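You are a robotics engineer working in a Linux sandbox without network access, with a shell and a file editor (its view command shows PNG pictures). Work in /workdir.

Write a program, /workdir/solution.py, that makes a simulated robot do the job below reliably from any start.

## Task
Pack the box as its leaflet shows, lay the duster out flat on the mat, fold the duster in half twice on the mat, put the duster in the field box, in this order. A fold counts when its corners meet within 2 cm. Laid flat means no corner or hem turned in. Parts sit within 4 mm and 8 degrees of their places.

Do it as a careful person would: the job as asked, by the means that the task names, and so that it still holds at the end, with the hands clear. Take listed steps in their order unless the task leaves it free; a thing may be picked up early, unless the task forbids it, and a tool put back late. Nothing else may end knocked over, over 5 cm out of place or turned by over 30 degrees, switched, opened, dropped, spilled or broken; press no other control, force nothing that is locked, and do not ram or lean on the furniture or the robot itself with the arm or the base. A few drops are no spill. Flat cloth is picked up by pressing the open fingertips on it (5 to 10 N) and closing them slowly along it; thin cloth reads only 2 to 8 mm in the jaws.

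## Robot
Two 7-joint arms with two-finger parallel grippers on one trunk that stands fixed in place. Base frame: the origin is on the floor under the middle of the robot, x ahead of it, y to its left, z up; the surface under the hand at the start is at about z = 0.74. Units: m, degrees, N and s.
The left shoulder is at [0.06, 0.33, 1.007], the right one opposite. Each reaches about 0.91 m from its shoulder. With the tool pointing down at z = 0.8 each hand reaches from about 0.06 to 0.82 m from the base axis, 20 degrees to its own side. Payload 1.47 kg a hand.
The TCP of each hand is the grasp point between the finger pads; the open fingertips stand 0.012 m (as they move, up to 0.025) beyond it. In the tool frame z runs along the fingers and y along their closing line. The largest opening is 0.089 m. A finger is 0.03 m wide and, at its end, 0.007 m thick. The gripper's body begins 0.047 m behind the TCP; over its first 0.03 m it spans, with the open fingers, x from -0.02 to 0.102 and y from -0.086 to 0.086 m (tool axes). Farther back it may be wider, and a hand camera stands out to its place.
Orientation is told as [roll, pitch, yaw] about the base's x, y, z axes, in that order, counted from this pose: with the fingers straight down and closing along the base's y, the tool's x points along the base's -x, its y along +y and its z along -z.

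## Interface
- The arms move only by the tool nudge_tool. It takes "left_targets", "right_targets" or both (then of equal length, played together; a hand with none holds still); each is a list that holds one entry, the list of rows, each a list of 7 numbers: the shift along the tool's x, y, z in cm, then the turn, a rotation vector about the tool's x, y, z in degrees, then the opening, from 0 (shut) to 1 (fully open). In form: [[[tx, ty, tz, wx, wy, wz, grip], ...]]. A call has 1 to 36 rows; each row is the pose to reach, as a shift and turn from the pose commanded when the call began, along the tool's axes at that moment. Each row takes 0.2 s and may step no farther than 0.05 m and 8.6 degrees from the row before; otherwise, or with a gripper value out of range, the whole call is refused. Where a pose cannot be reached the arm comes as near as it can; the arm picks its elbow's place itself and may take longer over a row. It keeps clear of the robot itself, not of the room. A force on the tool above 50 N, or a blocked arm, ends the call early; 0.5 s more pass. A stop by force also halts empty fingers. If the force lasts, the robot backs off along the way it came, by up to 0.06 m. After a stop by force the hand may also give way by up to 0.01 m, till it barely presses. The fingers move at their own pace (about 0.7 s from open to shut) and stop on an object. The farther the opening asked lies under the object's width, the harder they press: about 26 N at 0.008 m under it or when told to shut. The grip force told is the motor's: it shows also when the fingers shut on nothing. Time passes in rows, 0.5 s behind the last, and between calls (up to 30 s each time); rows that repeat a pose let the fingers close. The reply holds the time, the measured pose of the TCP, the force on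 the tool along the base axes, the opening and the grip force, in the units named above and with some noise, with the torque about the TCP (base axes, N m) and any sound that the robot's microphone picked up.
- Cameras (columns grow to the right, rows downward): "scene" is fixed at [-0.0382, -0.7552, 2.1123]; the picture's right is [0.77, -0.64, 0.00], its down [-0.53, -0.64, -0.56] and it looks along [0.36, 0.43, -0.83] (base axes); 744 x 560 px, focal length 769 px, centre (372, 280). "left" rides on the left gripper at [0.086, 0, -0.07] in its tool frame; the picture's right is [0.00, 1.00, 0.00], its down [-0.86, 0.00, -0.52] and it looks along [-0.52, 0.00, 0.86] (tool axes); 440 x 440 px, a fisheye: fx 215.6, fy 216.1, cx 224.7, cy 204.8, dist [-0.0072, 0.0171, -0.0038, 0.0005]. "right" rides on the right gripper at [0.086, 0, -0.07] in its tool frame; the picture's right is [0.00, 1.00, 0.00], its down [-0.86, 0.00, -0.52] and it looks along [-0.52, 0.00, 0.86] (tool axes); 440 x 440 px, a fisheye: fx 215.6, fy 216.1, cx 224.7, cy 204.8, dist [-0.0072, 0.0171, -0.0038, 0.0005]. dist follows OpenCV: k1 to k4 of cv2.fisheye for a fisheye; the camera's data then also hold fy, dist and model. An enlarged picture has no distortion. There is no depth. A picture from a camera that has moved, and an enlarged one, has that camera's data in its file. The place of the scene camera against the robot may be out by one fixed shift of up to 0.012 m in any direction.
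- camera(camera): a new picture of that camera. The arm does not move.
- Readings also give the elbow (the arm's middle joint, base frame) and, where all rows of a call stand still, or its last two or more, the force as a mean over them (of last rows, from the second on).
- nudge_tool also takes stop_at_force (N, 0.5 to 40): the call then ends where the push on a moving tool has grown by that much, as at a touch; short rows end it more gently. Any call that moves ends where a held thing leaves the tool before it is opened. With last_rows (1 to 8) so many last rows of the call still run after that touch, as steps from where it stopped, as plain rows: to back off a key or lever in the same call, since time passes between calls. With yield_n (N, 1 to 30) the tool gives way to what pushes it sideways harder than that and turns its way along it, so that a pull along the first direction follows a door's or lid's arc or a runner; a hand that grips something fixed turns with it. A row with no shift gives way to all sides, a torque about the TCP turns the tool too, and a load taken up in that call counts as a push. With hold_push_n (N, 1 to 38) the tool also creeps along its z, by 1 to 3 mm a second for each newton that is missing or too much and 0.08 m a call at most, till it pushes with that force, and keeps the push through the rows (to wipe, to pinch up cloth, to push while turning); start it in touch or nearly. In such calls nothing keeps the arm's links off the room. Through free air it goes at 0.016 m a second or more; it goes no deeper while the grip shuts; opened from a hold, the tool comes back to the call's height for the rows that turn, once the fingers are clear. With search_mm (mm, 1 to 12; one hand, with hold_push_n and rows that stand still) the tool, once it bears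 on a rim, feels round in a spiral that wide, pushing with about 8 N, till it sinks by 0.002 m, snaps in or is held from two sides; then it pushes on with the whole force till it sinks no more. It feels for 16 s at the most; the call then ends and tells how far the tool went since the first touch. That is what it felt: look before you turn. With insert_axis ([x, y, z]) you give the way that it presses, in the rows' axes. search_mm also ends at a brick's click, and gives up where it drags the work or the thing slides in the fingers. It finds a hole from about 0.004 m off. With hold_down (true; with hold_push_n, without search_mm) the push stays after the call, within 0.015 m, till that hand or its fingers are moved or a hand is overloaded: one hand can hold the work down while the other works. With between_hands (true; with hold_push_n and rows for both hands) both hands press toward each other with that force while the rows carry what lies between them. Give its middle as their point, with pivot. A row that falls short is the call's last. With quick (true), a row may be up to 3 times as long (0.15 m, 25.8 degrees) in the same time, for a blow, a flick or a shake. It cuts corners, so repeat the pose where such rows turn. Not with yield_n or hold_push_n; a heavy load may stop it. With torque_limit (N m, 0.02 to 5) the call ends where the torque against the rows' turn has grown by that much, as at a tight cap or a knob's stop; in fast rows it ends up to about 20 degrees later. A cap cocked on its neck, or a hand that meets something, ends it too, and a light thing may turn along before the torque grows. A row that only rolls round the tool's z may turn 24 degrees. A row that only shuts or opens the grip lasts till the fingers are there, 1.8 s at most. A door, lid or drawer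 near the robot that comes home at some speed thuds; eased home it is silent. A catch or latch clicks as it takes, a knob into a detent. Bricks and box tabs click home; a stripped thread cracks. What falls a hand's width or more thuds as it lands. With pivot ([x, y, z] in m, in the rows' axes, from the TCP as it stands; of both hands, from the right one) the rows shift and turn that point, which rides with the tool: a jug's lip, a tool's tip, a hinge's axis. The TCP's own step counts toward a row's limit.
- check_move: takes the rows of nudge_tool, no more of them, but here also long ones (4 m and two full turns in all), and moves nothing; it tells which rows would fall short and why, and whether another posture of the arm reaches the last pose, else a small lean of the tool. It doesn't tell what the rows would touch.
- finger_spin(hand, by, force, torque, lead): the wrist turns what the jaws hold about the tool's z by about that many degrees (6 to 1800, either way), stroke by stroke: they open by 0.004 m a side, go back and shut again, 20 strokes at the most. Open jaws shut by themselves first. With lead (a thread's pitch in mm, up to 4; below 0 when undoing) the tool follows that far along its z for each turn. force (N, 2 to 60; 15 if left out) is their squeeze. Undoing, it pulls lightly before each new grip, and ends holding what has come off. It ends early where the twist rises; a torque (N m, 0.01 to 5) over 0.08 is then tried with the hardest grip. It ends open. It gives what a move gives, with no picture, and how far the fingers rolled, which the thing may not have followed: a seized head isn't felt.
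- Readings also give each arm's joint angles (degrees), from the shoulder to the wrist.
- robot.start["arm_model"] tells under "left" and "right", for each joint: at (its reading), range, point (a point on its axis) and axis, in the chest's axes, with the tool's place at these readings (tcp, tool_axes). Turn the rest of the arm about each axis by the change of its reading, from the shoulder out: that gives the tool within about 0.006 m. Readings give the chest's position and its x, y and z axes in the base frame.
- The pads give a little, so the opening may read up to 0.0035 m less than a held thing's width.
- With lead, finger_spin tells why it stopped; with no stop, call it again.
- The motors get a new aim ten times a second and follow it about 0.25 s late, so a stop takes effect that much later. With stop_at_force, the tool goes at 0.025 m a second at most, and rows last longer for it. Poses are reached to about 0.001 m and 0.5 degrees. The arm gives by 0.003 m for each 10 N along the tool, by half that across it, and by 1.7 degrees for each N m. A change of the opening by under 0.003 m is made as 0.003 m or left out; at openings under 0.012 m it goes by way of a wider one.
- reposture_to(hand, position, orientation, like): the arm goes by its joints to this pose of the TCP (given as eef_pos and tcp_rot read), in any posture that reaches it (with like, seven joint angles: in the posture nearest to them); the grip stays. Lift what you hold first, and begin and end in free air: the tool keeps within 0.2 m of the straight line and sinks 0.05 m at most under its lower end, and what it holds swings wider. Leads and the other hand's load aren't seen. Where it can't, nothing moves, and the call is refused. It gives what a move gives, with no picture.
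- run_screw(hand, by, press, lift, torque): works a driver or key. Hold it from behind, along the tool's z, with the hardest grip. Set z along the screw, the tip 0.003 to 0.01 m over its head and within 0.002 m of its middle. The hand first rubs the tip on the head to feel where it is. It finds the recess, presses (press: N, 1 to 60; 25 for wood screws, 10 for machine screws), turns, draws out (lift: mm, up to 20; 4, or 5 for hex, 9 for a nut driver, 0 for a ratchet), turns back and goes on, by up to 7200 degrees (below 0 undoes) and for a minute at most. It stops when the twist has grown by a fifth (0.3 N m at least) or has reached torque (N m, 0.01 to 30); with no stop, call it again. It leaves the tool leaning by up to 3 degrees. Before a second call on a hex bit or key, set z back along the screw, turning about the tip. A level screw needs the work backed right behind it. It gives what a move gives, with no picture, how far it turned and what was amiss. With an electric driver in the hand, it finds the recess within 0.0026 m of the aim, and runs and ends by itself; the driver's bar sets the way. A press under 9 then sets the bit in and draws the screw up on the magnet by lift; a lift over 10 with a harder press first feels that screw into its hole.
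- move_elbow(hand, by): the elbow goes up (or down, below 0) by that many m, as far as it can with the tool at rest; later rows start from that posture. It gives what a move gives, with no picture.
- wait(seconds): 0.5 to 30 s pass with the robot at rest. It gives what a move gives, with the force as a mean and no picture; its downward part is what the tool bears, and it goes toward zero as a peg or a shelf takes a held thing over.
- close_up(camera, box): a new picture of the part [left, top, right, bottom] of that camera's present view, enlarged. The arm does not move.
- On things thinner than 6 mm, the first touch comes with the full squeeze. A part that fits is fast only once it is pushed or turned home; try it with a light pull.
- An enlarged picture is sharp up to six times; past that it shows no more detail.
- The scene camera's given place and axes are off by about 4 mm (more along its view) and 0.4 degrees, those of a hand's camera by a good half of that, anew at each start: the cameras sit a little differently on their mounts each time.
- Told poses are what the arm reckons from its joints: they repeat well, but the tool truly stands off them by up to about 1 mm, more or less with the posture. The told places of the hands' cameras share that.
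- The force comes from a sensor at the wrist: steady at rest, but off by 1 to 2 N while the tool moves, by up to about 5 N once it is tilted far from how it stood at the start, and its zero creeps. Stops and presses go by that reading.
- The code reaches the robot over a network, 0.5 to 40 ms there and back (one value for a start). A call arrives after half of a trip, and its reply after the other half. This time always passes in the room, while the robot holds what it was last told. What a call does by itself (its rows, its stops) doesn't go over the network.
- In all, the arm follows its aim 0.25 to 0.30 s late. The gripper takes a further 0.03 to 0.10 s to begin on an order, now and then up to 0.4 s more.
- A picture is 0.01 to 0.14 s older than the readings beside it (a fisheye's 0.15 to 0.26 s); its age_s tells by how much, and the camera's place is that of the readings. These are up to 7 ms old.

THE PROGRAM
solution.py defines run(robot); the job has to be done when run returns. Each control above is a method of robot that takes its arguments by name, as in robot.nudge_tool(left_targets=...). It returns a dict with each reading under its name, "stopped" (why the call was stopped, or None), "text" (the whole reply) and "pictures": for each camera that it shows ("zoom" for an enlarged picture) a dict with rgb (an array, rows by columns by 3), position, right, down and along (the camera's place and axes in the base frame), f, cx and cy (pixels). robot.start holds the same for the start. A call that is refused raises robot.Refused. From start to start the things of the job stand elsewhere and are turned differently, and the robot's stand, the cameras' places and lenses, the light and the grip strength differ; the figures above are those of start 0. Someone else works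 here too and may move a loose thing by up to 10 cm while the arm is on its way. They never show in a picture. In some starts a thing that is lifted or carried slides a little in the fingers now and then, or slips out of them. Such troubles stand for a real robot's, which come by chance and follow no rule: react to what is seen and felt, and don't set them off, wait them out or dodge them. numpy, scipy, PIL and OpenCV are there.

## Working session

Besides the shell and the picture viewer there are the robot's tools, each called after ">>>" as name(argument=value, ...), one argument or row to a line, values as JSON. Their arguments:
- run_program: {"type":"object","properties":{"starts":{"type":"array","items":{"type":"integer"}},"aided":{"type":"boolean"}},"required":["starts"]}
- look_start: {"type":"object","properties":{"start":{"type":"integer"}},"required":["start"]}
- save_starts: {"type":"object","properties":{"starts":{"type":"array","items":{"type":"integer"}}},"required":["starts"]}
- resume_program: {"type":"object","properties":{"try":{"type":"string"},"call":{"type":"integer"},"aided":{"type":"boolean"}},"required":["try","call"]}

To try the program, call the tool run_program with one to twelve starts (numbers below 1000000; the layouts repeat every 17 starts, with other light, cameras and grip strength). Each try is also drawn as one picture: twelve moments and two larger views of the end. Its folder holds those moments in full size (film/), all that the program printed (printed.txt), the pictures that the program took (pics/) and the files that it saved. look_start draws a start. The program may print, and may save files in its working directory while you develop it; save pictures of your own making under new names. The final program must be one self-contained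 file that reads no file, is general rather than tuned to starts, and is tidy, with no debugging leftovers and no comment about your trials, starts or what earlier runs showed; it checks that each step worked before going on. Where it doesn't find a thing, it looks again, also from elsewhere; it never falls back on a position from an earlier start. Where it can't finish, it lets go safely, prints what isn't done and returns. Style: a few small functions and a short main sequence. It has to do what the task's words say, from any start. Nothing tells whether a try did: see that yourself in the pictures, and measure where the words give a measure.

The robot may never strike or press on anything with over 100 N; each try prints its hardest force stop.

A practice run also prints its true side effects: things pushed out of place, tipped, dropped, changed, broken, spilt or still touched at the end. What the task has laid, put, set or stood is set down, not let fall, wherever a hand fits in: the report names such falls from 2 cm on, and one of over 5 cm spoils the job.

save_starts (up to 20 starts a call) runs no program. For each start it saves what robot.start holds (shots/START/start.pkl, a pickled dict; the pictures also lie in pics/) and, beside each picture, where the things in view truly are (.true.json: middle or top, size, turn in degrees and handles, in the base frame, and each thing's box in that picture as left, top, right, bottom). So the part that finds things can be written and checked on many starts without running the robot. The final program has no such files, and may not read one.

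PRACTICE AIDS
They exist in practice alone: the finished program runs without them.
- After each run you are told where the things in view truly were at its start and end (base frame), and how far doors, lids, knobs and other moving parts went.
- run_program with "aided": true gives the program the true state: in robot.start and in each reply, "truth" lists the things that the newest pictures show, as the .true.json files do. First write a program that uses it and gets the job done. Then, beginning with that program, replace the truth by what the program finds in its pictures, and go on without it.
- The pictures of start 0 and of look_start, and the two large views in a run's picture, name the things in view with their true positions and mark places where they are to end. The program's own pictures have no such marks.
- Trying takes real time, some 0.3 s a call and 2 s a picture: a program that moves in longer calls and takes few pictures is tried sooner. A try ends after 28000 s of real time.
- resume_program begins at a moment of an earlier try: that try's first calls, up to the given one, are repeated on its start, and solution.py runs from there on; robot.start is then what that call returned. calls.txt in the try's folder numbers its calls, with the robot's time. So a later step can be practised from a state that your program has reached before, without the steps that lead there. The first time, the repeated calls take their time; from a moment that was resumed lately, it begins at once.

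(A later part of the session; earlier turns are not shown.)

View /workdir/tmp/m.png

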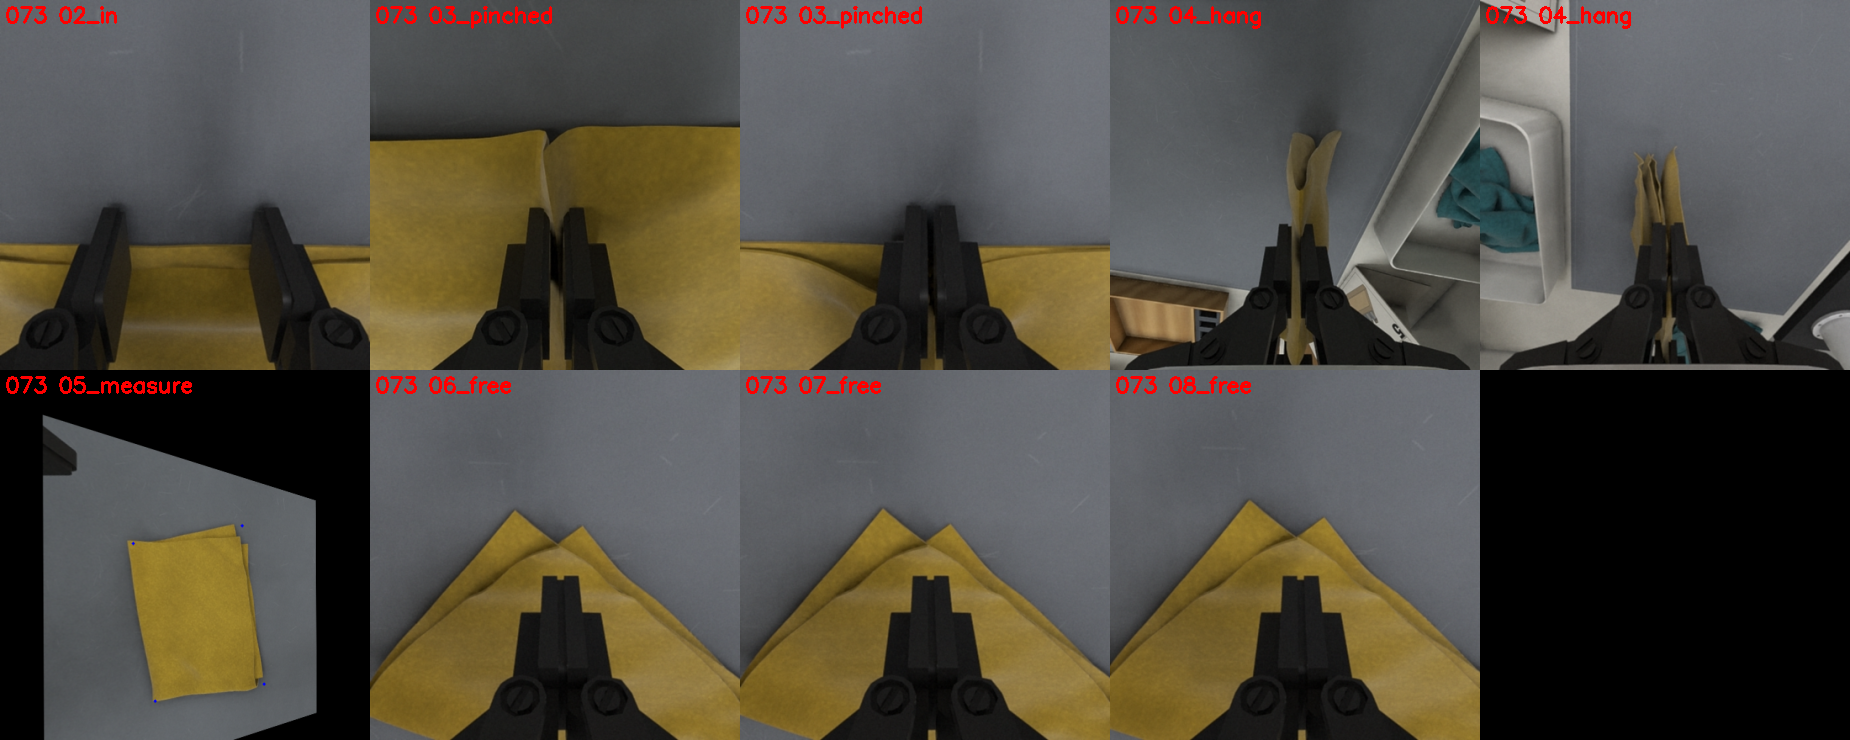

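```bash
cd /workdir && wc -l dev/*.py && cat dev/cloth.py
```

```text
   151 dev/base.py
   481 dev/cloth.py
   236 dev/cloth1.py
   342 dev/cloth_018.py
   339 dev/cloth_019.py
   396 dev/cloth_020.py
   423 dev/cloth_029.py
   464 dev/cloth_054.py
   453 dev/cloth_064.py
   481 dev/cloth_065.py
   174 dev/cloth_lib.py
   242 dev/core.py
   236 dev/core_064.py
    27 dev/dataset.py
   105 dev/debug.py
    17 dev/e1.py
    19 dev/e2.py
    30 dev/e3.py
    23 dev/e4.py
    32 dev/ev_side.py
    49 dev/fake.py
   145 dev/fit.py
    12 dev/flow.py
    24 dev/folds.py
    10 dev/guard.py
    22 dev/lay.py
    12 dev/m2.py
    18 dev/main_cloth.py
    56 dev/main_drop.py
    11 dev/main_pack.py
    27 dev/main_rec.py
    11 dev/main_t.py
   230 dev/models.py
   168 dev/models_058.py
   230 dev/models_062.py
    12 dev/mont.py
    18 dev/off.py
    45 dev/p1.py
   455 dev/pack.py
   363 dev/pack_058.py
   455 dev/pack_062.py
    15 dev/psum.py
    93 dev/see.py
    14 dev/sheet.py
    10 dev/slip.py
    15 dev/slips.py
     1 dev/t.py
    25 dev/t_box.py
    16 dev/t_box2.py
    43 dev/t_box3.py
    21 dev/t_box4.py
    30 dev/t_box5.py
    13 dev/t_cal.py
    23 dev/t_col.py
    15 dev/t_det.py
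    17 dev/t_det2.py
    10 dev/t_ex.py
    21 dev/t_ex2.py
    27 dev/t_fall.py
     5 dev/t_g2.py
    23 dev/t_glue.py
    19 dev/t_held.py
     9 dev/t_keep.py
     8 dev/t_mat.py
    10 dev/t_mat2.py
    21 dev/t_part.py
    17 dev/t_plan.py
    18 dev/t_plan2.py
    21 dev/t_reach.py
    18 dev/t_rec.py
    19 dev/t_sc.py
    17 dev/t_sc2.py
    20 dev/t_slot.py
    22 dev/t_sv.py
    30 dev/t_sv2.py
    17 dev/t_sv3.py
    13 dev/t_sv4.py
    21 dev/t_wb.py
    10 dev/t_x.py
    10 dev/tile.py
    20 dev/tools.py
    43 dev/x.py
    52 dev/x1.py
   112 dev/x10.py
   103 dev/x11.py
    24 dev/x12.py
    33 dev/x13.py
    48 dev/x14.py
    36 dev/x15.py
    40 dev/x16.py
    38 dev/x17.py
    42 dev/x18.py
    38 dev/x19.py
    31 dev/x2.py
    41 dev/x20.py
    39 dev/x21.py
    42 dev/x22.py
    10 dev/x23.py
    26 dev/x24.py
    39 dev/x25.py
    40 dev/x26.py
    37 dev/x27.py
     9 dev/x28.py
    21 dev/x29.py
    53 dev/x3.py
    52 dev/x4.py
    70 dev/x5.py
    45 dev/x6.py
    62 dev/x7.py
    67 dev/x8.py
    78 dev/x9.py
  9192 total


# ---------------------------------------------------------------- handling the duster

ONE_LAYER, TWO_LAYERS = 0.0017, 0.0021


class Nip:
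    """A pinch that shuts on a point, along a heading. If it pushes, the finger ahead stands still and the other does the way."""

    def __init__(self, point, heading, yaw, opening=0.5, push=False, leans=(0, 0)):
        self.point, self.heading, self.opening, self.push, self.leans = point, heading, opening, push, leans
        self.yaw = yaw + wrap(heading + 90 - yaw, 180)

    def at(self, shut):
        lean = np.interp(shut, np.linspace(0, 1, len(self.leans)), self.leans)
        opening = self.opening * (1 - shut)
        back = self.push * opening * FULL_OPEN / 2 + (LOW - TABLE) * np.radians(lean)
        return pose([*(self.point - back * unit(self.heading)), LOW + 0.003 - retreat(opening)], self.yaw, lean * unit(self.heading), opening)


def tip_nip(tip, heading, yaw, depth=0.037, opening=0.5, leans=(0, 0)):
    """Pushes a tip of the cloth up against the finger that stands `depth` behind it."""
    return Nip(tip + depth * unit(heading), heading, yaw, opening, True, leans)


def aim(point, yaw, lean=(0, 0), grip=0.0, finger=0):
    """The pose that puts the middle of the fingertips, or the pad of one finger (-1 or 1), at a point."""
    return pose(np.asarray(point) - orient(yaw, lean) @ [0, finger * grip * FULL_OPEN / 2, LOW - TABLE - retreat(grip)], yaw, lean, grip)


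def shifted(q, heading, by, up=0.0):
    return q + [*(by * unit(heading)), up, 0, 0, 0, 0]


def opening_from(q, heading, stages):
    """Poses that open the hand while one fingertip stays and the other goes along the heading."""
    return [shifted(q, heading, t * FULL_OPEN / 2, -retreat(t)) + [0, 0, 0, 0, 0, 0, t] for t in stages]


class Strip:
    """The folded duster as seen from two opposite sides, in whose mean the camera's errors cancel."""

    def __init__(self, views, size):
        a, b = (view.fit(size, free=True) for view in views)
        self.along = wrap(a.angle + wrap(b.angle - a.angle, 180) / 2, 180)
        self.rect = Rect(*(a.centre + b.centre) / 2, self.along, *(a.size + b.size) / 2)
        self.rims = [(view.rim - rect.centre) @ self.rect.axes.T for view, rect in zip(views, (a, b))]
        self.stray = min(abs(rect.outside(view.rim)).max() for view, rect in zip(views, (a, b)))

    def middle(self, side, beyond):
        """The point this far beyond the middle of the right (0) or the left (1) long side."""
        rim, sign, half = np.vstack(self.rims), 2 * side - 1, self.rect.size / 2
        ends = [rim[(end * rim[:, 0] > 0.8 * half[0]) & (abs(rim[:, 1]) < half[1] - 0.02)] for end in (-1, 1)]
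        u = np.mean([np.polyval(np.polyfit(end[:, 1], end[:, 0], 1), sign * half[1]) for end in ends])
        v = np.median(rim[(abs(rim[:, 0] - u) < 0.03) & (sign * rim[:, 1] > 0), 1])
        return self.rect.centre + [u, v + sign * beyond] @ self.rect.axes


class Duster:
    def __init__(self, arms, mat):
        self.arms, self.mat = arms, np.asarray(mat)
        self.y = max(0.03, mat[1] - 0.025)
        self.plan = Plan(self.mat + [0.03, 0], (0.33, 0.36), TABLE + 0.004)
        self.allowed = self.plan.points[..., 1] > mat[1] - 0.312

    # ---- looking

    def parked(self, hand):
        return pose([0.55, self.mat[1] + 0.32, 1.02] if hand == 'left' else [0.42, self.mat[1] - 0.38, 1.02], 180, grip=1)

    def viewpoint(self, hand, centre, height, yaw=None):
        yaw = 180 + 90 * SIDE[hand] if yaw is None else yaw
        return reaching(hand, [*(centre - 0.04 * unit(yaw)), height], yaw, 1)

    def look(self, hand, centre, half):
        pic = self.arms.zoom(hand, square(centre, half))
        if max(half) < 0.26 and half[0] == half[1]: keep('measure', pic, self.arms)  # debug
        return Outline(pic, self.plan, self.allowed)

    def survey(self, centre=None, half=(0.29, 0.31), height=1.12, yaw=None):
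        centre = self.mat + [0.02, 0] if centre is None else centre
        self.arms.aim_camera({'left': self.viewpoint('left', centre, height, yaw), 'right': self.parked('right')})
        return self.look('left', centre, half)

    def measure(self, centre, size):
        """The duster's rectangle, as the mean of two opposite views in which the camera's errors cancel, and how far its outline strays."""
        half = [np.hypot(*size) / 2 + 0.02] * 2
        turns = (90, 270) if self.arms.now('left')[3] < 180 else (270, 90)
        views = [self.survey(centre, half, 0.9 + size[0] / 2, yaw) for yaw in turns]
        strip = Strip(views, size)
        show('measure', draw(views[1], rect=strip.rect)[100:600, 100:640])  # debug
        note('MEASURE', strip.rect.centre, strip.rect.size, round(strip.along, 1), 'stray', round(strip.stray, 4))  # debug
        return strip

    def hang_length(self, holder):
        arms = self.arms
        top = arms.pos(holder) + (LOW - TABLE) * arms.axes(holder)[:, 2]
        pic = arms.picture(OTHER[holder])
        across = unit(bearing(top - pic['position']) + 90)
        u, z = np.meshgrid(np.arange(-0.13, 0.13, 0.002), np.arange(top[2], TABLE - 0.06, -0.002))
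        points = np.dstack([top[0] + u * across[0], top[1] + u * across[1], z])
        mask = largest(sample(pic, points, yellowness(pic['rgb'])) > 0.13)
        return max(0.22, top[2] - z[mask].min(initial=top[2]))

    # ---- pinching, carrying and letting go

    def in_reach(self, hand, q):
        """Whether the hand can work in this pose, clear of its own shoulder and of what stands round the mat."""
        body = hull(q) - self.mat
        by_the_parts = body[:, 0].min() < 0.04 and body[:, 0].max() > -0.05
        # Close to its shoulder an arm swings its elbow out, the left one toward the wall beside the mat.
        closest = max(0.21, 0.275 - 0.5 * self.mat[1]) if hand == 'left' else 0.21
        return (q[0] > 0.215 and abs(q[1] - self.mat[1]) < 0.29 and body[:, 0].max() < 0.285
                and not (by_the_parts and body[:, 1].min() < -0.325)
                and dist(q[:2], SHOULDER[hand][:2]) > closest and wrist_span(hand, [*q[:2], 0.86]) < 0.645)

    def carry(self, ways, holders, **options):
        arrived = self.arms.move(ways, **options)
        if any(self.arms.width(h) < 0.0008 for h in holders):
            raise Trouble('the duster slipped')
        if not arrived and 'stop_at_force' not in options:
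            raise Trouble('a hand was stopped on its way')

    def lift_off(self, hands):
        self.arms.move({h: [self.arms.now(h) + 0.09 * UP] for h in hands})

    def touch(self, poses, force):
        if not all(self.in_reach(h, q) for h, q in poses.items()):
            raise Trouble('the place is out of reach')
        self.carry({h: [q + 0.09 * UP] for h, q in poses.items()}, (), quick=True)
        for hand in poses:
            self.arms.lift_elbow(hand)
        self.carry({h: [q + 0.02 * UP, q] for h, q in poses.items()}, ())
        self.arms.send({h: [q] * 4 for h, q in poses.items()}, hold_push_n=force)

    def rub(self, nips, stages, force):
        """Works the fingers along the cloth under a light press."""
        sunk = {h: self.arms.pos(h)[2] - nip.at(round(stages[0]))[2] for h, nip in nips.items()}
        self.arms.send({h: [nip.at(t) + [*(0.0006 * (i % 2) * (not nip.push) * unit(nip.yaw)), sunk[h], 0, 0, 0, 0] for i, t in enumerate(stages)]
                        for h, nip in nips.items()}, hold_push_n=force)

    def pinch(self, nips, force=6):
        """Pinches the cloth; tells which hands came up empty."""
        self.touch({h: nip.at(0) for h, nip in nips.items()}, force)
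        self.rub(nips, np.r_[np.linspace(0.1, 1, 10), 1], force)
        note('widths', {h: self.arms.width(h) for h in nips})  # debug
        return [h for h in nips if self.arms.width(h) < ONE_LAYER]

    def unpinch(self, nips):
        """Lets go by the reverse of the pinch, which draws the pleat flat again."""
        self.arms.send({h: [nip.at(1)] * 4 for h, nip in nips.items()}, hold_push_n=5)
        self.rub(nips, np.linspace(0.85, 0, 8), 5)
        self.lift_off(nips)

    def take(self, hands, find):
        """Pinches the tips that find(hand) names as (point, inward heading, yaw), trying deeper after a miss."""
        for depth, opening, force in ((0.037, 0.5, 6), (0.042, 0.55, 10), (0.055, 0.5, 8)):
            hands = self.pinch({h: tip_nip(*find(h), depth, opening) for h in hands}, force)
            if not hands:
                return
            self.arms.move({h: [self.arms.now(h) + 0.03 * UP] for h in hands})
        raise Trouble('the pinch does not take')

    def release(self, hands, gap=0.17):
        arms = self.arms
        arms.move({h: [arms.but(h, grip=arms.width(h) / FULL_OPEN + gap)] for h in hands})
        arms.move({h: [arms.now(h) + 0.09 * UP] for h in hands}, step=0.03)

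    def plough(self, outward, hover):
        """Lets go of corners: opens outward under a light press, then strokes the pleat out just above the cloth."""
        arms = self.arms
        arms.send({h: [arms.now(h) - 0.004 * UP] * 4 for h in outward}, hold_push_n=3)
        arms.send({h: [arms.now(h) + [*(unit(b) * t * FULL_OPEN / 2), -retreat(t), 0, 0, 0, t] for t in (0.1, 0.17, 0.25, 0.32, 0.4, 0.4)]
                   for h, b in outward.items()}, hold_push_n=3)
        strokes = {h: arms.now(h) + hover * UP for h in outward}
        for h, q in strokes.items():
            ends = (q + [*(d * unit(outward[h])), 0, 0, 0, 0, 0] for d in (0.055, 0.045, 0.035, 0.025, 0.015))
            strokes[h] = [q, next((end for end in ends if self.in_reach(h, end)), q)]
        arms.move(strokes, step=0.007)
        self.lift_off(outward)

    def let_go(self):
        """Sets down on the mat whatever the hands still hold, and parks the others."""
        arms = self.arms
        full = [h for h in HANDS if arms.grip[h] < 0.05 and arms.width(h) > 0.0008]
        for h in HANDS:
            arms.lift_elbow(h)
            if h not in full:
                arms.move({h: [arms.but(h, [max(arms.pos(h)[0], 0.3), arms.pos(h)[1], max(arms.pos(h)[2], 0.95)], grip=0.5), self.parked(h)]})
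        if full:
            middle = np.mean([arms.pos(h) for h in full], 0)
            above = {h: arms.now(h) + max(0, 0.95 - middle[2]) * UP for h in full}
            over = {h: q + [0.46 - middle[0], self.y - middle[1], 0, 0, 0, 0, 0] for h, q in above.items()}
            arms.move({h: [above[h], q, pose([*q[:2], LOW + 0.02], q[3])] for h, q in over.items()})
            self.release(full)

    def pair(self, legs, width, yaws):
        """Ways for both hands, `width` apart, through legs of (middle, height, bearing of their line)."""
        return {h: [reaching(h, [*(middle + SIDE[h] * width / 2 * unit(line)), LOW + height], yaws[h]) for middle, height, line in legs]
                for h in HANDS}

    def hoist(self, middle, height, line, yaws):
        """Lifts the cloth as it lies between the hands, and carries it to hang at this place; returns their distance."""
        left, right = (self.arms.now(h) for h in HANDS)
        width, was = dist(left[:2], right[:2]) + 0.003, line + wrap(bearing(left - right) - line)
        first = np.clip((left + right)[:2] / 2, [0.33, self.y - 0.1], [0.58, self.y + 0.1])
        ways = {h: [] for h in HANDS}
        for t in np.linspace(0, 1, 2 + int(abs(line - was) / 12)):
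            turned = {h: q[3] + (yaws[h] - q[3]) * t for h, q in zip(HANDS, (left, right))}
            for h, way in self.pair([(first + (middle - first) * t, height, was + (line - was) * t)], width, turned).items():
                ways[h] += way
        self.carry(ways, HANDS, step=0.035)
        return width

    def stretch(self, middle, height, span, yaws):
        """Hangs the cloth from both hands and pulls it taut from about this span; returns the true span."""
        place = [(middle, height, 90)]
        self.carry(self.pair(place, span - 0.03, yaws), HANDS, step=0.04)
        self.carry(self.pair(place, span + 0.07, yaws), HANDS, step=0.003, stop_at_force=2.0)
        note('stretched', round(span, 3), round(dist(self.arms.pos('left'), self.arms.pos('right')), 3))  # debug
        return dist(self.arms.pos('left')[:2], self.arms.pos('right')[:2]) - 0.006

    def lay(self, start, end, hang, width, yaws, line=90):
        """Lowers the hanging cloth while drawing it out on the mat."""
        way = unit(bearing(end - start))
        self.carry(self.pair([(start, hang + 0.005, line), (start + 0.06 * way, hang - 0.025, line),
                              (end - 0.035 * way, 0.02, line), (end, 0.005, line)], width, yaws), HANDS, step=0.025)

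    def runway(self, hang):
        """The near and the far end of the hands' way when they lay out cloth that hangs this long."""
< truncated 48 characters >0.38), (0.31, 0.245)), self.y]), np.array([0.65, self.y])

    # ---- laying out flat

    def grab(self, outline, middle):
        """Takes the duster with one hand, by a tip or in its middle."""
        spots = [(p + 0.025 * unit(heading), angle * 0.001 - dist(p, outline.centre) + 5 * max(0, p[0] - 0.64))
                 for p, heading, angle in outline.tips(widest=170)] + [(outline.centre, -1 if middle else 1)]
        choices = [(cost + 0.2 * wrist_span(h, [*p, 0.87]), h, Nip(p, 0, 180 + 20 * SIDE[h], 0.6)) for p, cost in spots for h in HANDS]
        choices = [c for c in choices if self.in_reach(c[1], c[2].at(0))]
        if not choices:
            raise Trouble('the duster lies out of reach')
        _, hand, nip = min(choices, key=lambda c: c[0])
        show('heap', draw(outline, [nip.point]))  # debug
        self.arms.move({OTHER[hand]: [self.parked(OTHER[hand])]}, quick=True)
        if self.pinch({hand: nip}, 8):
            raise Trouble('the pinch does not take')
        return hand

    def trail(self, holder):
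        """Hangs the duster from one hand, draws its lowest tip out on the mat and takes that with the other hand."""
        arms, picker, s = self.arms, OTHER[holder], SIDE[holder]
        top = np.array([0.46, self.mat[1] - 0.06 * s, 1.29])
        watch = pose([0.45, self.mat[1] - 0.36 * s, 1.04], 180 - 90 * s, (0, 28 * s), 1)
        self.carry({holder: [reaching(holder, (arms.pos(holder) + top) / 2, arms.now(holder)[3]), reaching(holder, top, 180)],
                    picker: [watch]}, [holder])
        length = self.hang_length(holder)
        note('hang', length)  # debug
        a = [0.46, top[1], min(top[2], LOW + length + 0.03)]
        b = [0.46, self.mat[1] + (0.25 if s > 0 else -0.23), max(LOW + length - 0.15, 0.8)]
        view = self.viewpoint(picker, np.array([0.46, self.mat[1] - 0.14 * s]), 1.04)
        self.carry({holder: [reaching(holder, p, 180) for p in (a, b)], picker: [watch, view]}, [holder], step=0.035)

        def find(_):
            arms.aim_camera({picker: view})
            o = self.look(picker, [0.46, self.mat[1] + 0.02 * s], (0.17, 0.19))
            end = o.rim[np.argmax(np.linalg.norm(o.rim - b[:2], axis=1) * (s * (o.rim[:, 1] - b[1]) < 0))]
            tip = next((t for t in o.tips() if dist(t[0], end) < 0.02), (end, bearing(b[:2] - end)))
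            show('trail', draw(o, [tip[0]]))  # debug
            return tip[0], tip[1], 180
        self.take([picker], find)
        return length

    def third_corner(self):
        """With the cloth laid out double along its diagonal, a corner next to the one that the left hand holds."""
        held = self.arms.pos('left')[:2]
        self.arms.aim_camera({'right': self.viewpoint('right', np.array([0.45, self.y - 0.07]), 1.12)})
        o = self.look('right', [0.45, self.y], (0.22, 0.27))
        tips = [t for t in o.tips() if t[0][0] > held[0] + 0.1 and 0.24 < dist(t[0], held) < 0.43]
        show('W', draw(o, [t[0] for t in tips]))  # debug
        if not tips:
            raise Trouble('no third corner shows')
        tip = min(tips, key=lambda t: abs(dist(t[0], held) - 0.375) + 0.0005 * abs(t[2] - 90))
        return tip[0], tip[1], 270

    def unfurl(self, holder):
        """Finds two opposite corners by hanging, then a third, and draws the duster out by the side between them."""
        arms = self.arms
        for enough in (0.475, 0.475, 0.45, 0.43, 0):
            length = self.trail(holder)
            if length > enough:
                break
            self.carry({holder: [arms.but(holder, [*arms.pos(holder)[:2], LOW + 0.03], lean=(0, 0))]}, HANDS)
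            self.release([holder])
            holder = OTHER[holder]
        yaws, (near, far) = dict.fromkeys(HANDS, 180), self.runway(0.29)
        self.lay(far, near, 0.24, self.stretch(far, 0.27, length - 0.06, yaws), yaws)
        self.release(['right'], 0.45)
        self.take(['right'], lambda _: self.third_corner())
        span = dist(arms.pos('left')[:2], arms.pos('right')[:2])
        hang, yaws = 0.29 if span > 0.3 else 0.38, {'left': 225, 'right': 315}
        width = self.stretch(far, hang + 0.025, span, yaws)
        # Turning the other face down once lets a half that rides on top fall open.
        self.carry(self.pair([(near, 0.07, 90), (near + [0.03, 0], hang + 0.04, 90), (far, hang + 0.025, 90)], width, yaws), HANDS, step=0.04)
        self.lay(far, self.runway(hang)[0], hang, width, yaws)
        self.plough({h: 135 * SIDE[h] for h in HANDS}, 0.002)

    def holds(self, outline, flip):
        """Ways to take the duster by a side, as (flaw, {hand: (tip, heading, yaw)}, the hands' turns, hanging length, way of laying)."""
        for flaw, p, q, length in outline.sides():
            facing = wrap(bearing(q - p) - 90)
            near = abs(facing) > 125
            skew = wrap(facing - 180 * near)
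            tips, turns = {}, {}
            for h, tip in zip(HANDS, (p, q) if near else (q, p)):
                heading = skew - SIDE[h] * (45 if near else 135)
                turns[h] = flip * SIDE[h] * (90 if near else -90) - skew
                ends = [[x, self.y + SIDE[h] * length / 2] for x in (0.27, 0.65)]
                yaws = [y for y in heading + 90 + 180 * np.arange(-2, 4) if self.in_reach(h, tip_nip(tip, heading, y).at(0))]
                strains = {y: max(wrist_turn(h, tip, y), *(wrist_turn(h, e, y + turns[h]) for e in ends)) for y in yaws}
                if strains and min(strains.values()) < 155:
                    tips[h] = (tip, heading, min(strains, key=strains.get))
            if len(tips) == 2 and abs(skew) < 110:
                yield flaw, tips, turns, 0.29 if length > 0.35 else 0.38, -1 if near != flip else 1

    def redraw(self, tips, turns, hang, way):
        """Hangs the duster by the two corners of a side and draws it out again."""
        self.take(HANDS, tips.get)
        yaws = {h: self.arms.now(h)[3] + turns[h] for h in HANDS}
        start, end = np.array(self.runway(hang)[::way]) + [0.02 * (way < 0), 0]
        self.lay(start, end, hang, self.hoist(start, hang + 0.03, 90, yaws), yaws)
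        self.plough({h: SIDE[h] * (90 - 45 * way) for h in HANDS}, 0.002)

    def iron(self, outline, rect):
        """Sets the shut fingers behind untidy corners, two at a time, and sweeps one finger out over each."""
        arms = self.arms
        for inward in ((135, 45) if rect.centre[0] > 0.46 else (45, 135)):
            poses, sweeps, worst = {}, {}, 0
            for h in HANDS:
                u = unit(wrap(rect.angle, 90) - SIDE[h] * inward)
                corner = min(rect.corners(), key=lambda c: c @ u)
                gap = dist(corner, outline.nearest(corner))
                depth, worst = np.clip(2 * gap + 0.03, 0.075, 0.14), max(worst, gap)
                for yaw in (180 + 20 * SIDE[h], 180 + 110 * SIDE[h], 180 - 70 * SIDE[h]):
                    end = Nip(corner + 0.03 * u, bearing(u), yaw).at(1)
                    if h not in poses and self.in_reach(h, end) and wrist_turn(h, end, end[3]) < 155:
                        poses[h], sweeps[h] = Nip(corner + depth * u, bearing(u), yaw).at(1), u * (0.03 - depth)
            if poses and (worst > 0.006 or outline.area < 0.985 * DUSTER.prod()):
                self.touch(poses, 4)
                arms.send({h: [arms.now(h) + [*(sweeps[h] * t), -retreat(t), 0, 0, 0, t] for t in np.r_[np.linspace(0.15, 1, 13), 1]]
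                           for h in poses}, hold_push_n=4)
                self.lift_off(poses)

    def lay_flat(self, last=None):
        """Works on the duster until it shows its whole outline; returns its rectangle."""
        redraws = 0
        for attempt in range(14):
            try:
                outline = self.survey()
                share = outline.area / DUSTER.prod()
                rect = outline.fit(DUSTER, free=share > 0.96)
                gap, stray = outline.corner_gaps(rect).max(), abs(rect.outside(outline.rim)).max()
                report(self, outline, rect, str(last))  # debug
                allowed = (0.011 if last == 'ironed' else 0.008) + 0.005 * (attempt > 5 and share > 1)
                if last != 'misplaced' and share > 0.975 and stray < allowed + 0.002 and gap < allowed:
                    return rect
                if self.arms.state['time_s'] > CAP: break  # debug
                was, last = last, 'failed'
                hold = min(self.holds(outline, redraws % 3 == 2), key=lambda c: c[0], default=None)
                if share > 0.93 and was not in ('ironed', 'misplaced'):
                    self.iron(outline, rect)
                    last = 'ironed'
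                elif hold and share > 0.6 and was != 'failed':
                    redraws += 1
                    note('HOLD', round(hold[0], 3), hold[2:])  # debug
                    show('hold', draw(outline, [t[0] for t in hold[1].values()])[40:640, 60:660])  # debug
                    self.redraw(*hold[1:])
                    last = 'redrawn'
                else:
                    self.unfurl(self.grab(outline, attempt % 2))
                    last = 'unfurled'
            except Trouble as trouble:
                note('TROUBLE', trouble)  # debug
                self.let_go()
        raise Trouble('the duster does not lie flat')

    # ---- folding

    def check_fold(self, centre, size):
        strip = self.measure(centre, size)
        meet(self.arms, 'fold', strip.rect)  # debug
        if strip.stray > 0.025 or (abs(strip.rect.size - size) > 0.025).any():
            raise Trouble('the edges of the fold do not meet')
        return strip

    def first_fold(self, rect):
        """Lifts the duster by both ends of its long middle line and lays the hanging halves down together."""
        for force in (6, 10, 14):
            flat = self.measure(rect.centre, DUSTER)
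            rect = flat.rect
            line = 55 + wrap(rect.angle - 55, 180)
            ends = {h: rect.centre + SIDE[h] * (rect.size[0] / 2 - 0.014) * unit(line) for h in HANDS}
            nips = {h: Nip(ends[h], line + 90, line + 180) for h in HANDS}
            if not self.in_reach('left', nips['left'].at(0)):
                nips['left'] = Nip(ends['left'], line + 90, line)
            trace(self.arms, 'flat', line, ends)  # debug
            if not self.pinch(nips, force):
                break
            self.unpinch(nips)
        else:
            raise Trouble('the pinch does not take')
        trace(self.arms, 'pinch1', line, ends)  # debug
        centre, way = np.array([0.457, max(0.02, self.mat[1] - 0.1)]), unit(102)
        yaws, start = {h: nip.yaw - line + 12 for h, nip in nips.items()}, centre - 0.145 * way
        width = self.hoist(start, 0.16, 12, yaws)
        trace(self.arms, 'hang1', 12)  # debug
        self.lay(start, centre + 0.06 * way, 0.135, width, yaws, 12)
        self.release(HANDS)
        return self.check_fold(centre, DUSTER * [1.01, 0.51])

    def pinch_strip(self, strip, hover, force):
        """Pinches the middle of the crease and, pushing the upper layer's edge aside, that of the lower layer at the open side."""
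        arms = self.arms
        nips = {'left': Nip(strip.middle(1, -INSET), strip.along, strip.along + 270), 'right': Nip(strip.middle(0, 0.015 - LAP), strip.along, strip.along + 90)}
        trace(arms, 'strip', strip.along, {h: nip.point for h, nip in nips.items()})  # debug
        left, right = (nips[h].at(0) for h in HANDS)
        beside = shifted(right, strip.along - 90, 0.025)
        self.carry({'left': [left + 0.09 * UP], 'right': [beside + 0.09 * UP]}, (), quick=True)
        self.carry({'left': [left + 0.02 * UP], 'right': [beside + 0.02 * UP, beside]}, ())
        arms.send({'right': [beside] * 5}, hold_push_n=2.5)
        rise = (arms.pos('right')[2] - beside[2] + hover) * UP
        note('TOUCH', arms.pos('right')[2], arms.force('right'))  # debug
        arms.send({'right': [beside + 0.008 * UP]})
        arms.move({'right': [beside + rise, right + rise]}, step=0.005)
        side(arms, 'in', ['right'])  # debug
        arms.move({'left': [left]})
        arms.send({'left': [left] * 4, 'right': [arms.now('right')] * 4}, hold_push_n=force)
        self.rub(nips, np.r_[np.linspace(0.1, 1, 10), 1], force)
        side(arms, 'pinched')  # debug
        trace(arms, 'pinch2', strip.along, {h: nip.point for h, nip in nips.items()})  # debug
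        note('widths', {h: self.arms.width(h) for h in nips})  # debug
        return nips

    def second_fold(self, strip):
        """Lifts the strip by its middle and lays the hanging halves down together."""
        for hover, force in ((0.003, 7), (0.004, 10), (0.003, 10)):
            nips = self.pinch_strip(strip, hover, force)
            if all(self.arms.width(h) > ONE_LAYER for h in HANDS):
                break
            self.unpinch(nips)
            strip = self.check_fold(strip.rect.centre, DUSTER * [1.01, 0.51])
        else:
            raise Trouble('the pinch does not take')
        spots = {'left': nips['left'].point, 'right': nips['right'].point - PULL * unit(strip.along + 90)}
        way = lambda legs: {h: [pose([*(spots[h] + u * unit(strip.along)), LOW + z], nips[h].yaw) for u, z in legs] for h in HANDS}
        self.carry(way([(0, 0.09), (0, 0.22), (0.14, 0.22)]), HANDS, step=0.028)
        side(self.arms, 'hang', box=(90, 60, 360, 330))  # debug
        trace(self.arms, 'hang2', strip.along)  # debug
        self.carry(way([(0.12, 0.205), (0.045, 0.16), (-0.025, 0.1), (-0.105, 0.025), (-0.14, 0.008)]), HANDS, step=0.025)
        self.release(HANDS)
        return self.check_fold(strip.rect.centre - 0.04 * unit(strip.along), DUSTER * 0.51)

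    def stow(self, packet, bay):
        """Lifts the folded duster by its crease, with one finger on the mat behind it, and draws it into the box."""
        arms, rect = self.arms, packet.rect
        study(self, packet)  # debug
        arms.move({'left': [self.parked('left')]}, quick=True)
        nip = Nip(rect.at(-1, 0) + 0.03 * rect.axes[0], packet.along, 90, 0.5, True, (6, 8, 12, 20))
        if self.pinch({'right': nip}, 8):
            raise Trouble('the pinch does not take')
        top = rect.centre + 0.05 * rect.axes[0]
        self.carry({'right': [pose([*p, LOW + z], nip.yaw) for p, z in ((nip.point + 0.01 * rect.axes[0], 0.06), (top, 0.21), (top, 0.25))]}, ['right'], step=0.028)
        note('widths', arms.width('right'))  # debug
        legs = (0.25, 0.22, 0), (0.12, 0.21, 0), (0.03, 0.175, 0), (-0.03, 0.12, 5), (-0.088, 0.02, 10)
        self.carry({'right': [pose([bay[0], bay[1] + y, LOW + z], 180, (lean, 0)) for y, z, lean in legs]}, ['right'], step=0.025)
        self.release(['right'])
        for yaw in (90, 270):  # debug
            arms.aim_camera({'right': self.viewpoint('right', np.array(bay[:2]) + [0.03, 0], 1.0, yaw)})  # debug
            keep('box', arms.zoom('right', square(bay, (0.13, 0.15))), arms)  # debug
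        show('end', _KEPT[-2]['pic']['rgb'])  # debug
```

```bash
cd /workdir && cat dev/core.py && cat dev/mk.sh dev/x28.py dev/main_cloth.py
```

```text
import itertools

import numpy as np
import cv2
from scipy import ndimage, optimize
from scipy.spatial.transform import Rotation as Rot

TABLE = 0.74
HANDS = ('left', 'right')
SIDE = {'left': 1, 'right': -1}
OTHER = {'left': 'right', 'right': 'left'}
SHOULDER = {'left': np.array([0.06, 0.33, 1.007]), 'right': np.array([0.06, -0.33, 1.007])}
FULL_OPEN = 0.0887
TOOL_DOWN = np.diag([-1.0, 1.0, -1.0])
LOW = TABLE + 0.024                 # height of the TCP with the shut fingertips on the table
UP = np.array([0, 0, 1, 0, 0, 0, 0.0])


class Trouble(Exception):
    """A step could not be done."""


def note(*words):
    pass


def unit(deg):
    return np.array([np.cos(np.radians(deg)), np.sin(np.radians(deg))])


def bearing(v):
    return float(np.degrees(np.arctan2(v[1], v[0])))


def wrap(deg, period=360):
    return (deg + period / 2) % period - period / 2


def dist(a, b):
    return float(np.linalg.norm(np.asarray(a) - np.asarray(b)))


def square(centre, half, z=TABLE):
    return [[centre[0] + a * half[0], centre[1] + b * half[1], z] for a in (-1, 0, 1) for b in (-1, 0, 1)]


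def retreat(opening):
    """How far the fingertips draw back as they open."""
    return 0.013 * opening ** 3


def orient(yaw, lean=(0, 0)):
    """Tool axes for a yaw and a lean (degrees, the level direction in which the fingers point)."""
    tilt = Rot.from_rotvec([lean[1], -lean[0], 0], degrees=True)
    return (tilt * Rot.from_euler('z', yaw, degrees=True)).as_matrix() @ TOOL_DOWN


def angles(axes):
    """The yaw and the lean of these tool axes."""
    z = axes[:, 2]
    lean = unit(bearing(z)) * np.degrees(np.arccos(np.clip(-z[2], -1, 1)))
    return -bearing((orient(0, lean).T @ axes)[:, 0]), lean


def azimuth(hand, p):
    return bearing(np.asarray(p[:2]) - SHOULDER[hand][:2])


def wrist_span(hand, p, lean=(0, 0)):
    """Distance from the shoulder to the wrist; the arm is straight at 0.649 m."""
    z = orient(0, lean)[:, 2]
    w = np.asarray(p) - 0.247 * z - SHOULDER[hand]
    return np.hypot(w @ z, np.linalg.norm(w - (w @ z) * z) - 0.076)


def pose(p, yaw, lean=(0, 0), grip=0.0):
    return np.array([*p, yaw, *lean, grip], float)


def reaching(hand, p, yaw, grip=0.0):
    """A pose that leans as much as the arm needs: outward when far away, inward when high and close to the shoulder."""
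    out = unit(azimuth(hand, p))
    far = next((a for a in range(0, 80, 2) if wrist_span(hand, p, out * a) < 0.63), 80)
    close = np.clip(200 * (0.38 - dist(p[:2], SHOULDER[hand][:2])), 0, 25) * np.clip((p[2] - 0.8) / 0.15, 0, 1)
    return pose(p, yaw, out * (far or -close), grip)


def wrist_turn(hand, p, yaw):
    """How far the last joint stands from its middle; it ends at about 170 degrees."""
    return abs(yaw - azimuth(hand, p) - 180)


def hull(q):
    """Level corners of the gripper's body and camera at a pose."""
    shape = np.array([[-0.025, 0.088], [0.03, 0.088], [0.105, 0.03], [0.105, -0.03], [0.03, -0.088], [-0.025, -0.088]])
    return q[:2] + shape @ [-unit(q[3]), unit(q[3] + 90)]


class Arms:
    """Moves the hands through poses [x, y, z, yaw, lean x, lean y, grip]; yaw counts whole turns of the wrist."""

    def __init__(self, robot):
        self.robot = robot
        self.state = robot.start
        self.grip = {h: min(1.0, self.width(h) / FULL_OPEN) for h in HANDS}

    def pos(self, hand):
        return np.array(self.state[hand + '_eef_pos'], float)

    def axes(self, hand):
        return Rot.from_euler('xyz', self.state[hand + '_tcp_rot'], degrees=True).as_matrix() @ TOOL_DOWN

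    def force(self, hand):
        return np.array(self.state[hand + '_force'], float)

    def width(self, hand):
        return self.state[hand + '_gripper_width']

    def now(self, hand):
        yaw, lean = angles(self.axes(hand))
        guess = azimuth(hand, self.pos(hand)) + 180 + SIDE[hand] * self.state[hand + '_joint angles'][6]
        return pose(self.pos(hand), guess + wrap(yaw - guess), lean, self.grip[hand])

    def but(self, hand, p=None, yaw=None, lean=None, grip=None):
        """The present pose with some of its parts changed."""
        q = self.now(hand)
        for part, value in ((slice(0, 3), p), (3, yaw), (slice(4, 6), lean), (6, grip)):
            if value is not None:
                q[part] = value
        return q

    def call(self, control, **arguments):
        try:
            return getattr(self.robot, control)(**arguments)
        except self.robot.Refused as refusal:
            raise Trouble(f'the robot refused a call ({refusal})') from refusal

    def send(self, rows, **options):
        for hand, poses in rows.items():
            p, axes = self.pos(hand), self.axes(hand)
            options[hand + '_targets'] = [[
                np.r_[axes.T @ (q[:3] - p) * 100,
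                      Rot.from_matrix(axes.T @ orient(q[3], q[4:6])).as_rotvec(degrees=True),
                      np.clip(q[6], 0, 1)].tolist() for q in poses]]
            self.grip[hand] = poses[-1][6]
        self.state = self.call('nudge_tool', **options)
        note('sent', self.state, len(poses))

    def lift_elbow(self, hand):
        """Brings the elbow back up if it has swung aside, as it does bit by bit."""
        side = np.cross(self.pos(hand) - 0.247 * self.axes(hand)[:, 2] - SHOULDER[hand], UP[:3])
        if abs((self.state[hand + '_elbow'] - SHOULDER[hand]) @ side) > 0.11 * np.linalg.norm(side):
            self.state = self.call('move_elbow', hand=hand, by=0.4)
            note('ELBOW', hand, self.state[hand + '_elbow'], self.state['time_s'])

    def move(self, ways, step=0.045, turn=8.0, **options):
        """Plays lists of waypoints, one list a hand, together. Tells whether all hands arrived."""
        if options.get('quick'):
            step, turn = 2 * step, 2.5 * turn
        for hand in ways:
            if self.pos(hand)[2] > TABLE + 0.15:
                self.lift_elbow(hand)
        rows = {h: [self.now(h)] for h in ways}
        for k in range(max(len(w) for w in ways.values())):
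            legs = {h: (rows[h][-1], w[min(k, len(w) - 1)]) for h, w in ways.items()}
            n = max(max(dist(a[:3], b[:3]) / step, np.linalg.norm(a[3:6] - b[3:6]) / turn * 1.05, 1) for a, b in legs.values())
            n = int(np.ceil(n))
            for h, (a, b) in legs.items():
                rows[h] += [a + (b - a) * i / n for i in range(1, n + 1)]
        rows = {h: r[1:] for h, r in rows.items()}
        while True:
            n = min(next((i for i, q in enumerate(r[:36]) if np.linalg.norm(q[3:6] - self.now(h)[3:6]) > 165), 36)
                    for h, r in rows.items())
            part = {h: r[:n] for h, r in rows.items()}
            rows = {h: r[n:] for h, r in rows.items()}
            self.send(part, **options)
            if self.state['stopped'] or any(dist(self.pos(h), r[-1][:3]) > 0.012 for h, r in part.items()):
                note('short', {h: (self.now(h), r[-1]) for h, r in part.items()})
                return False
            if not any(rows.values()):
                return True

    def aim_camera(self, poses):
        """Goes quickly to these poses and rests there, since a picture is older than the readings."""
        return self.move({h: [q] * 3 for h, q in poses.items()}, quick=True)

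    def picture(self, camera):
        reply = self.call('camera', camera=camera)
        note('picture', reply)
        return reply['pictures'][camera]

    def zoom(self, camera, points):
        """An enlarged picture that just holds these points."""
        cam = lens(self, camera)
        uv = project(cam, np.asarray(points, float))
        size = np.array(cam['rgb'].shape[1::-1])
        lo, hi = np.clip(uv.min(0), 0, size - 20), np.clip(uv.max(0), 20, size)
        reply = self.call('close_up', camera=camera, box=[int(v) for v in (*lo, *np.maximum(hi, lo + 19))])
        note('picture', reply)
        return reply['pictures']['zoom']


def lens(arms, camera):
    """The camera's data at the present pose, good enough to aim an enlargement."""
    cam = dict(arms.robot.start['pictures'][camera])
    if camera != 'scene':
        axes = arms.axes(camera)
        cam.update(position=arms.pos(camera) + axes @ [0.086, 0, -0.07], right=axes[:, 1],
                   down=axes @ [-0.855, 0, -0.518], along=axes @ [-0.518, 0, 0.855])
    return cam


def project(pic, points):
    d = np.asarray(points, float) - pic['position']
    x, y, z = d @ pic['right'], d @ pic['down'], d @ pic['along']
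    if pic.get('model') == 'fisheye':
        r = np.hypot(x, y) + 1e-12
        t = np.arctan2(r, z)
        scale = t * np.polyval([*pic['dist'][::-1], 1], t * t) / r
    else:
        scale = 1 / np.maximum(z, 1e-3)
    return np.stack([pic['cx'] + pic['f'] * scale * x, pic['cy'] + pic.get('fy', pic['f']) * scale * y], -1)


def sample(pic, points, image=None):
    """The picture's colours at a grid of points in space; black outside the picture."""
    uv = (project(pic, points) - 0.5).astype(np.float32)
    return cv2.remap(pic['rgb'] if image is None else image, uv[..., 0], uv[..., 1], cv2.INTER_LINEAR)


class Plan:
    """A level grid; rows run along x and columns along y."""

    def __init__(self, centre, half, z=TABLE, res=0.001):
        self.res, self.origin = res, np.asarray(centre[:2]) - half
        n = np.round(2 * np.broadcast_to(half, 2) / res).astype(int)
        x, y = np.meshgrid(*(self.origin[i] + res * np.arange(n[i]) for i in (0, 1)), indexing='ij')
        self.points = np.dstack([x, y, np.full_like(x, z)])

    def xy(self, pixels):
        """Base coordinates of (column, row) pixels."""
        return self.origin + self.res * np.asarray(pixels, float)[..., ::-1]
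cd /workdir; cat dev/core.py dev/debug.py dev/see.py dev/fit.py dev/models.py dev/pack.py dev/cloth.py dev/$1 dev/guard.py > solution.py; python3 -m py_compile solution.py

CAP, INSET, LAP, PULL = 999, 0.045, 0.011, 0.006
def run(robot):
    resumed(robot)
    arms = Arms(robot)
    mat = np.array([0.482, 0.024])
    d = Duster(arms, mat)
    C = np.array(truth_of(arms)[0]['own_corners'])
    d.second_fold(d.measure(C[:, :2].mean(0) + 0.077 * unit(102), DUSTER * [1.01, 0.51]))


CAP, LAP, PULL = 330, 0.014, 0.007
def run(robot):
    arms = Arms(robot)
    mat = np.array(_find(robot.start, 'mat')[0]['top'][:2])
    d = Duster(arms, mat)
    last = None
    while True:
        try:
            d.stow(d.second_fold(d.first_fold(d.lay_flat(last))), [0.3435, mat[1] - 0.445])
            meet(arms, 'stowed')
            return
        except Trouble as trouble:
            note('TROUBLE', trouble)
            if arms.state['time_s'] > CAP or arms.pos('right')[1] < mat[1] - 0.39: return
            d.let_go()
            last = 'misplaced' if 'reach' in str(trouble) else None
```

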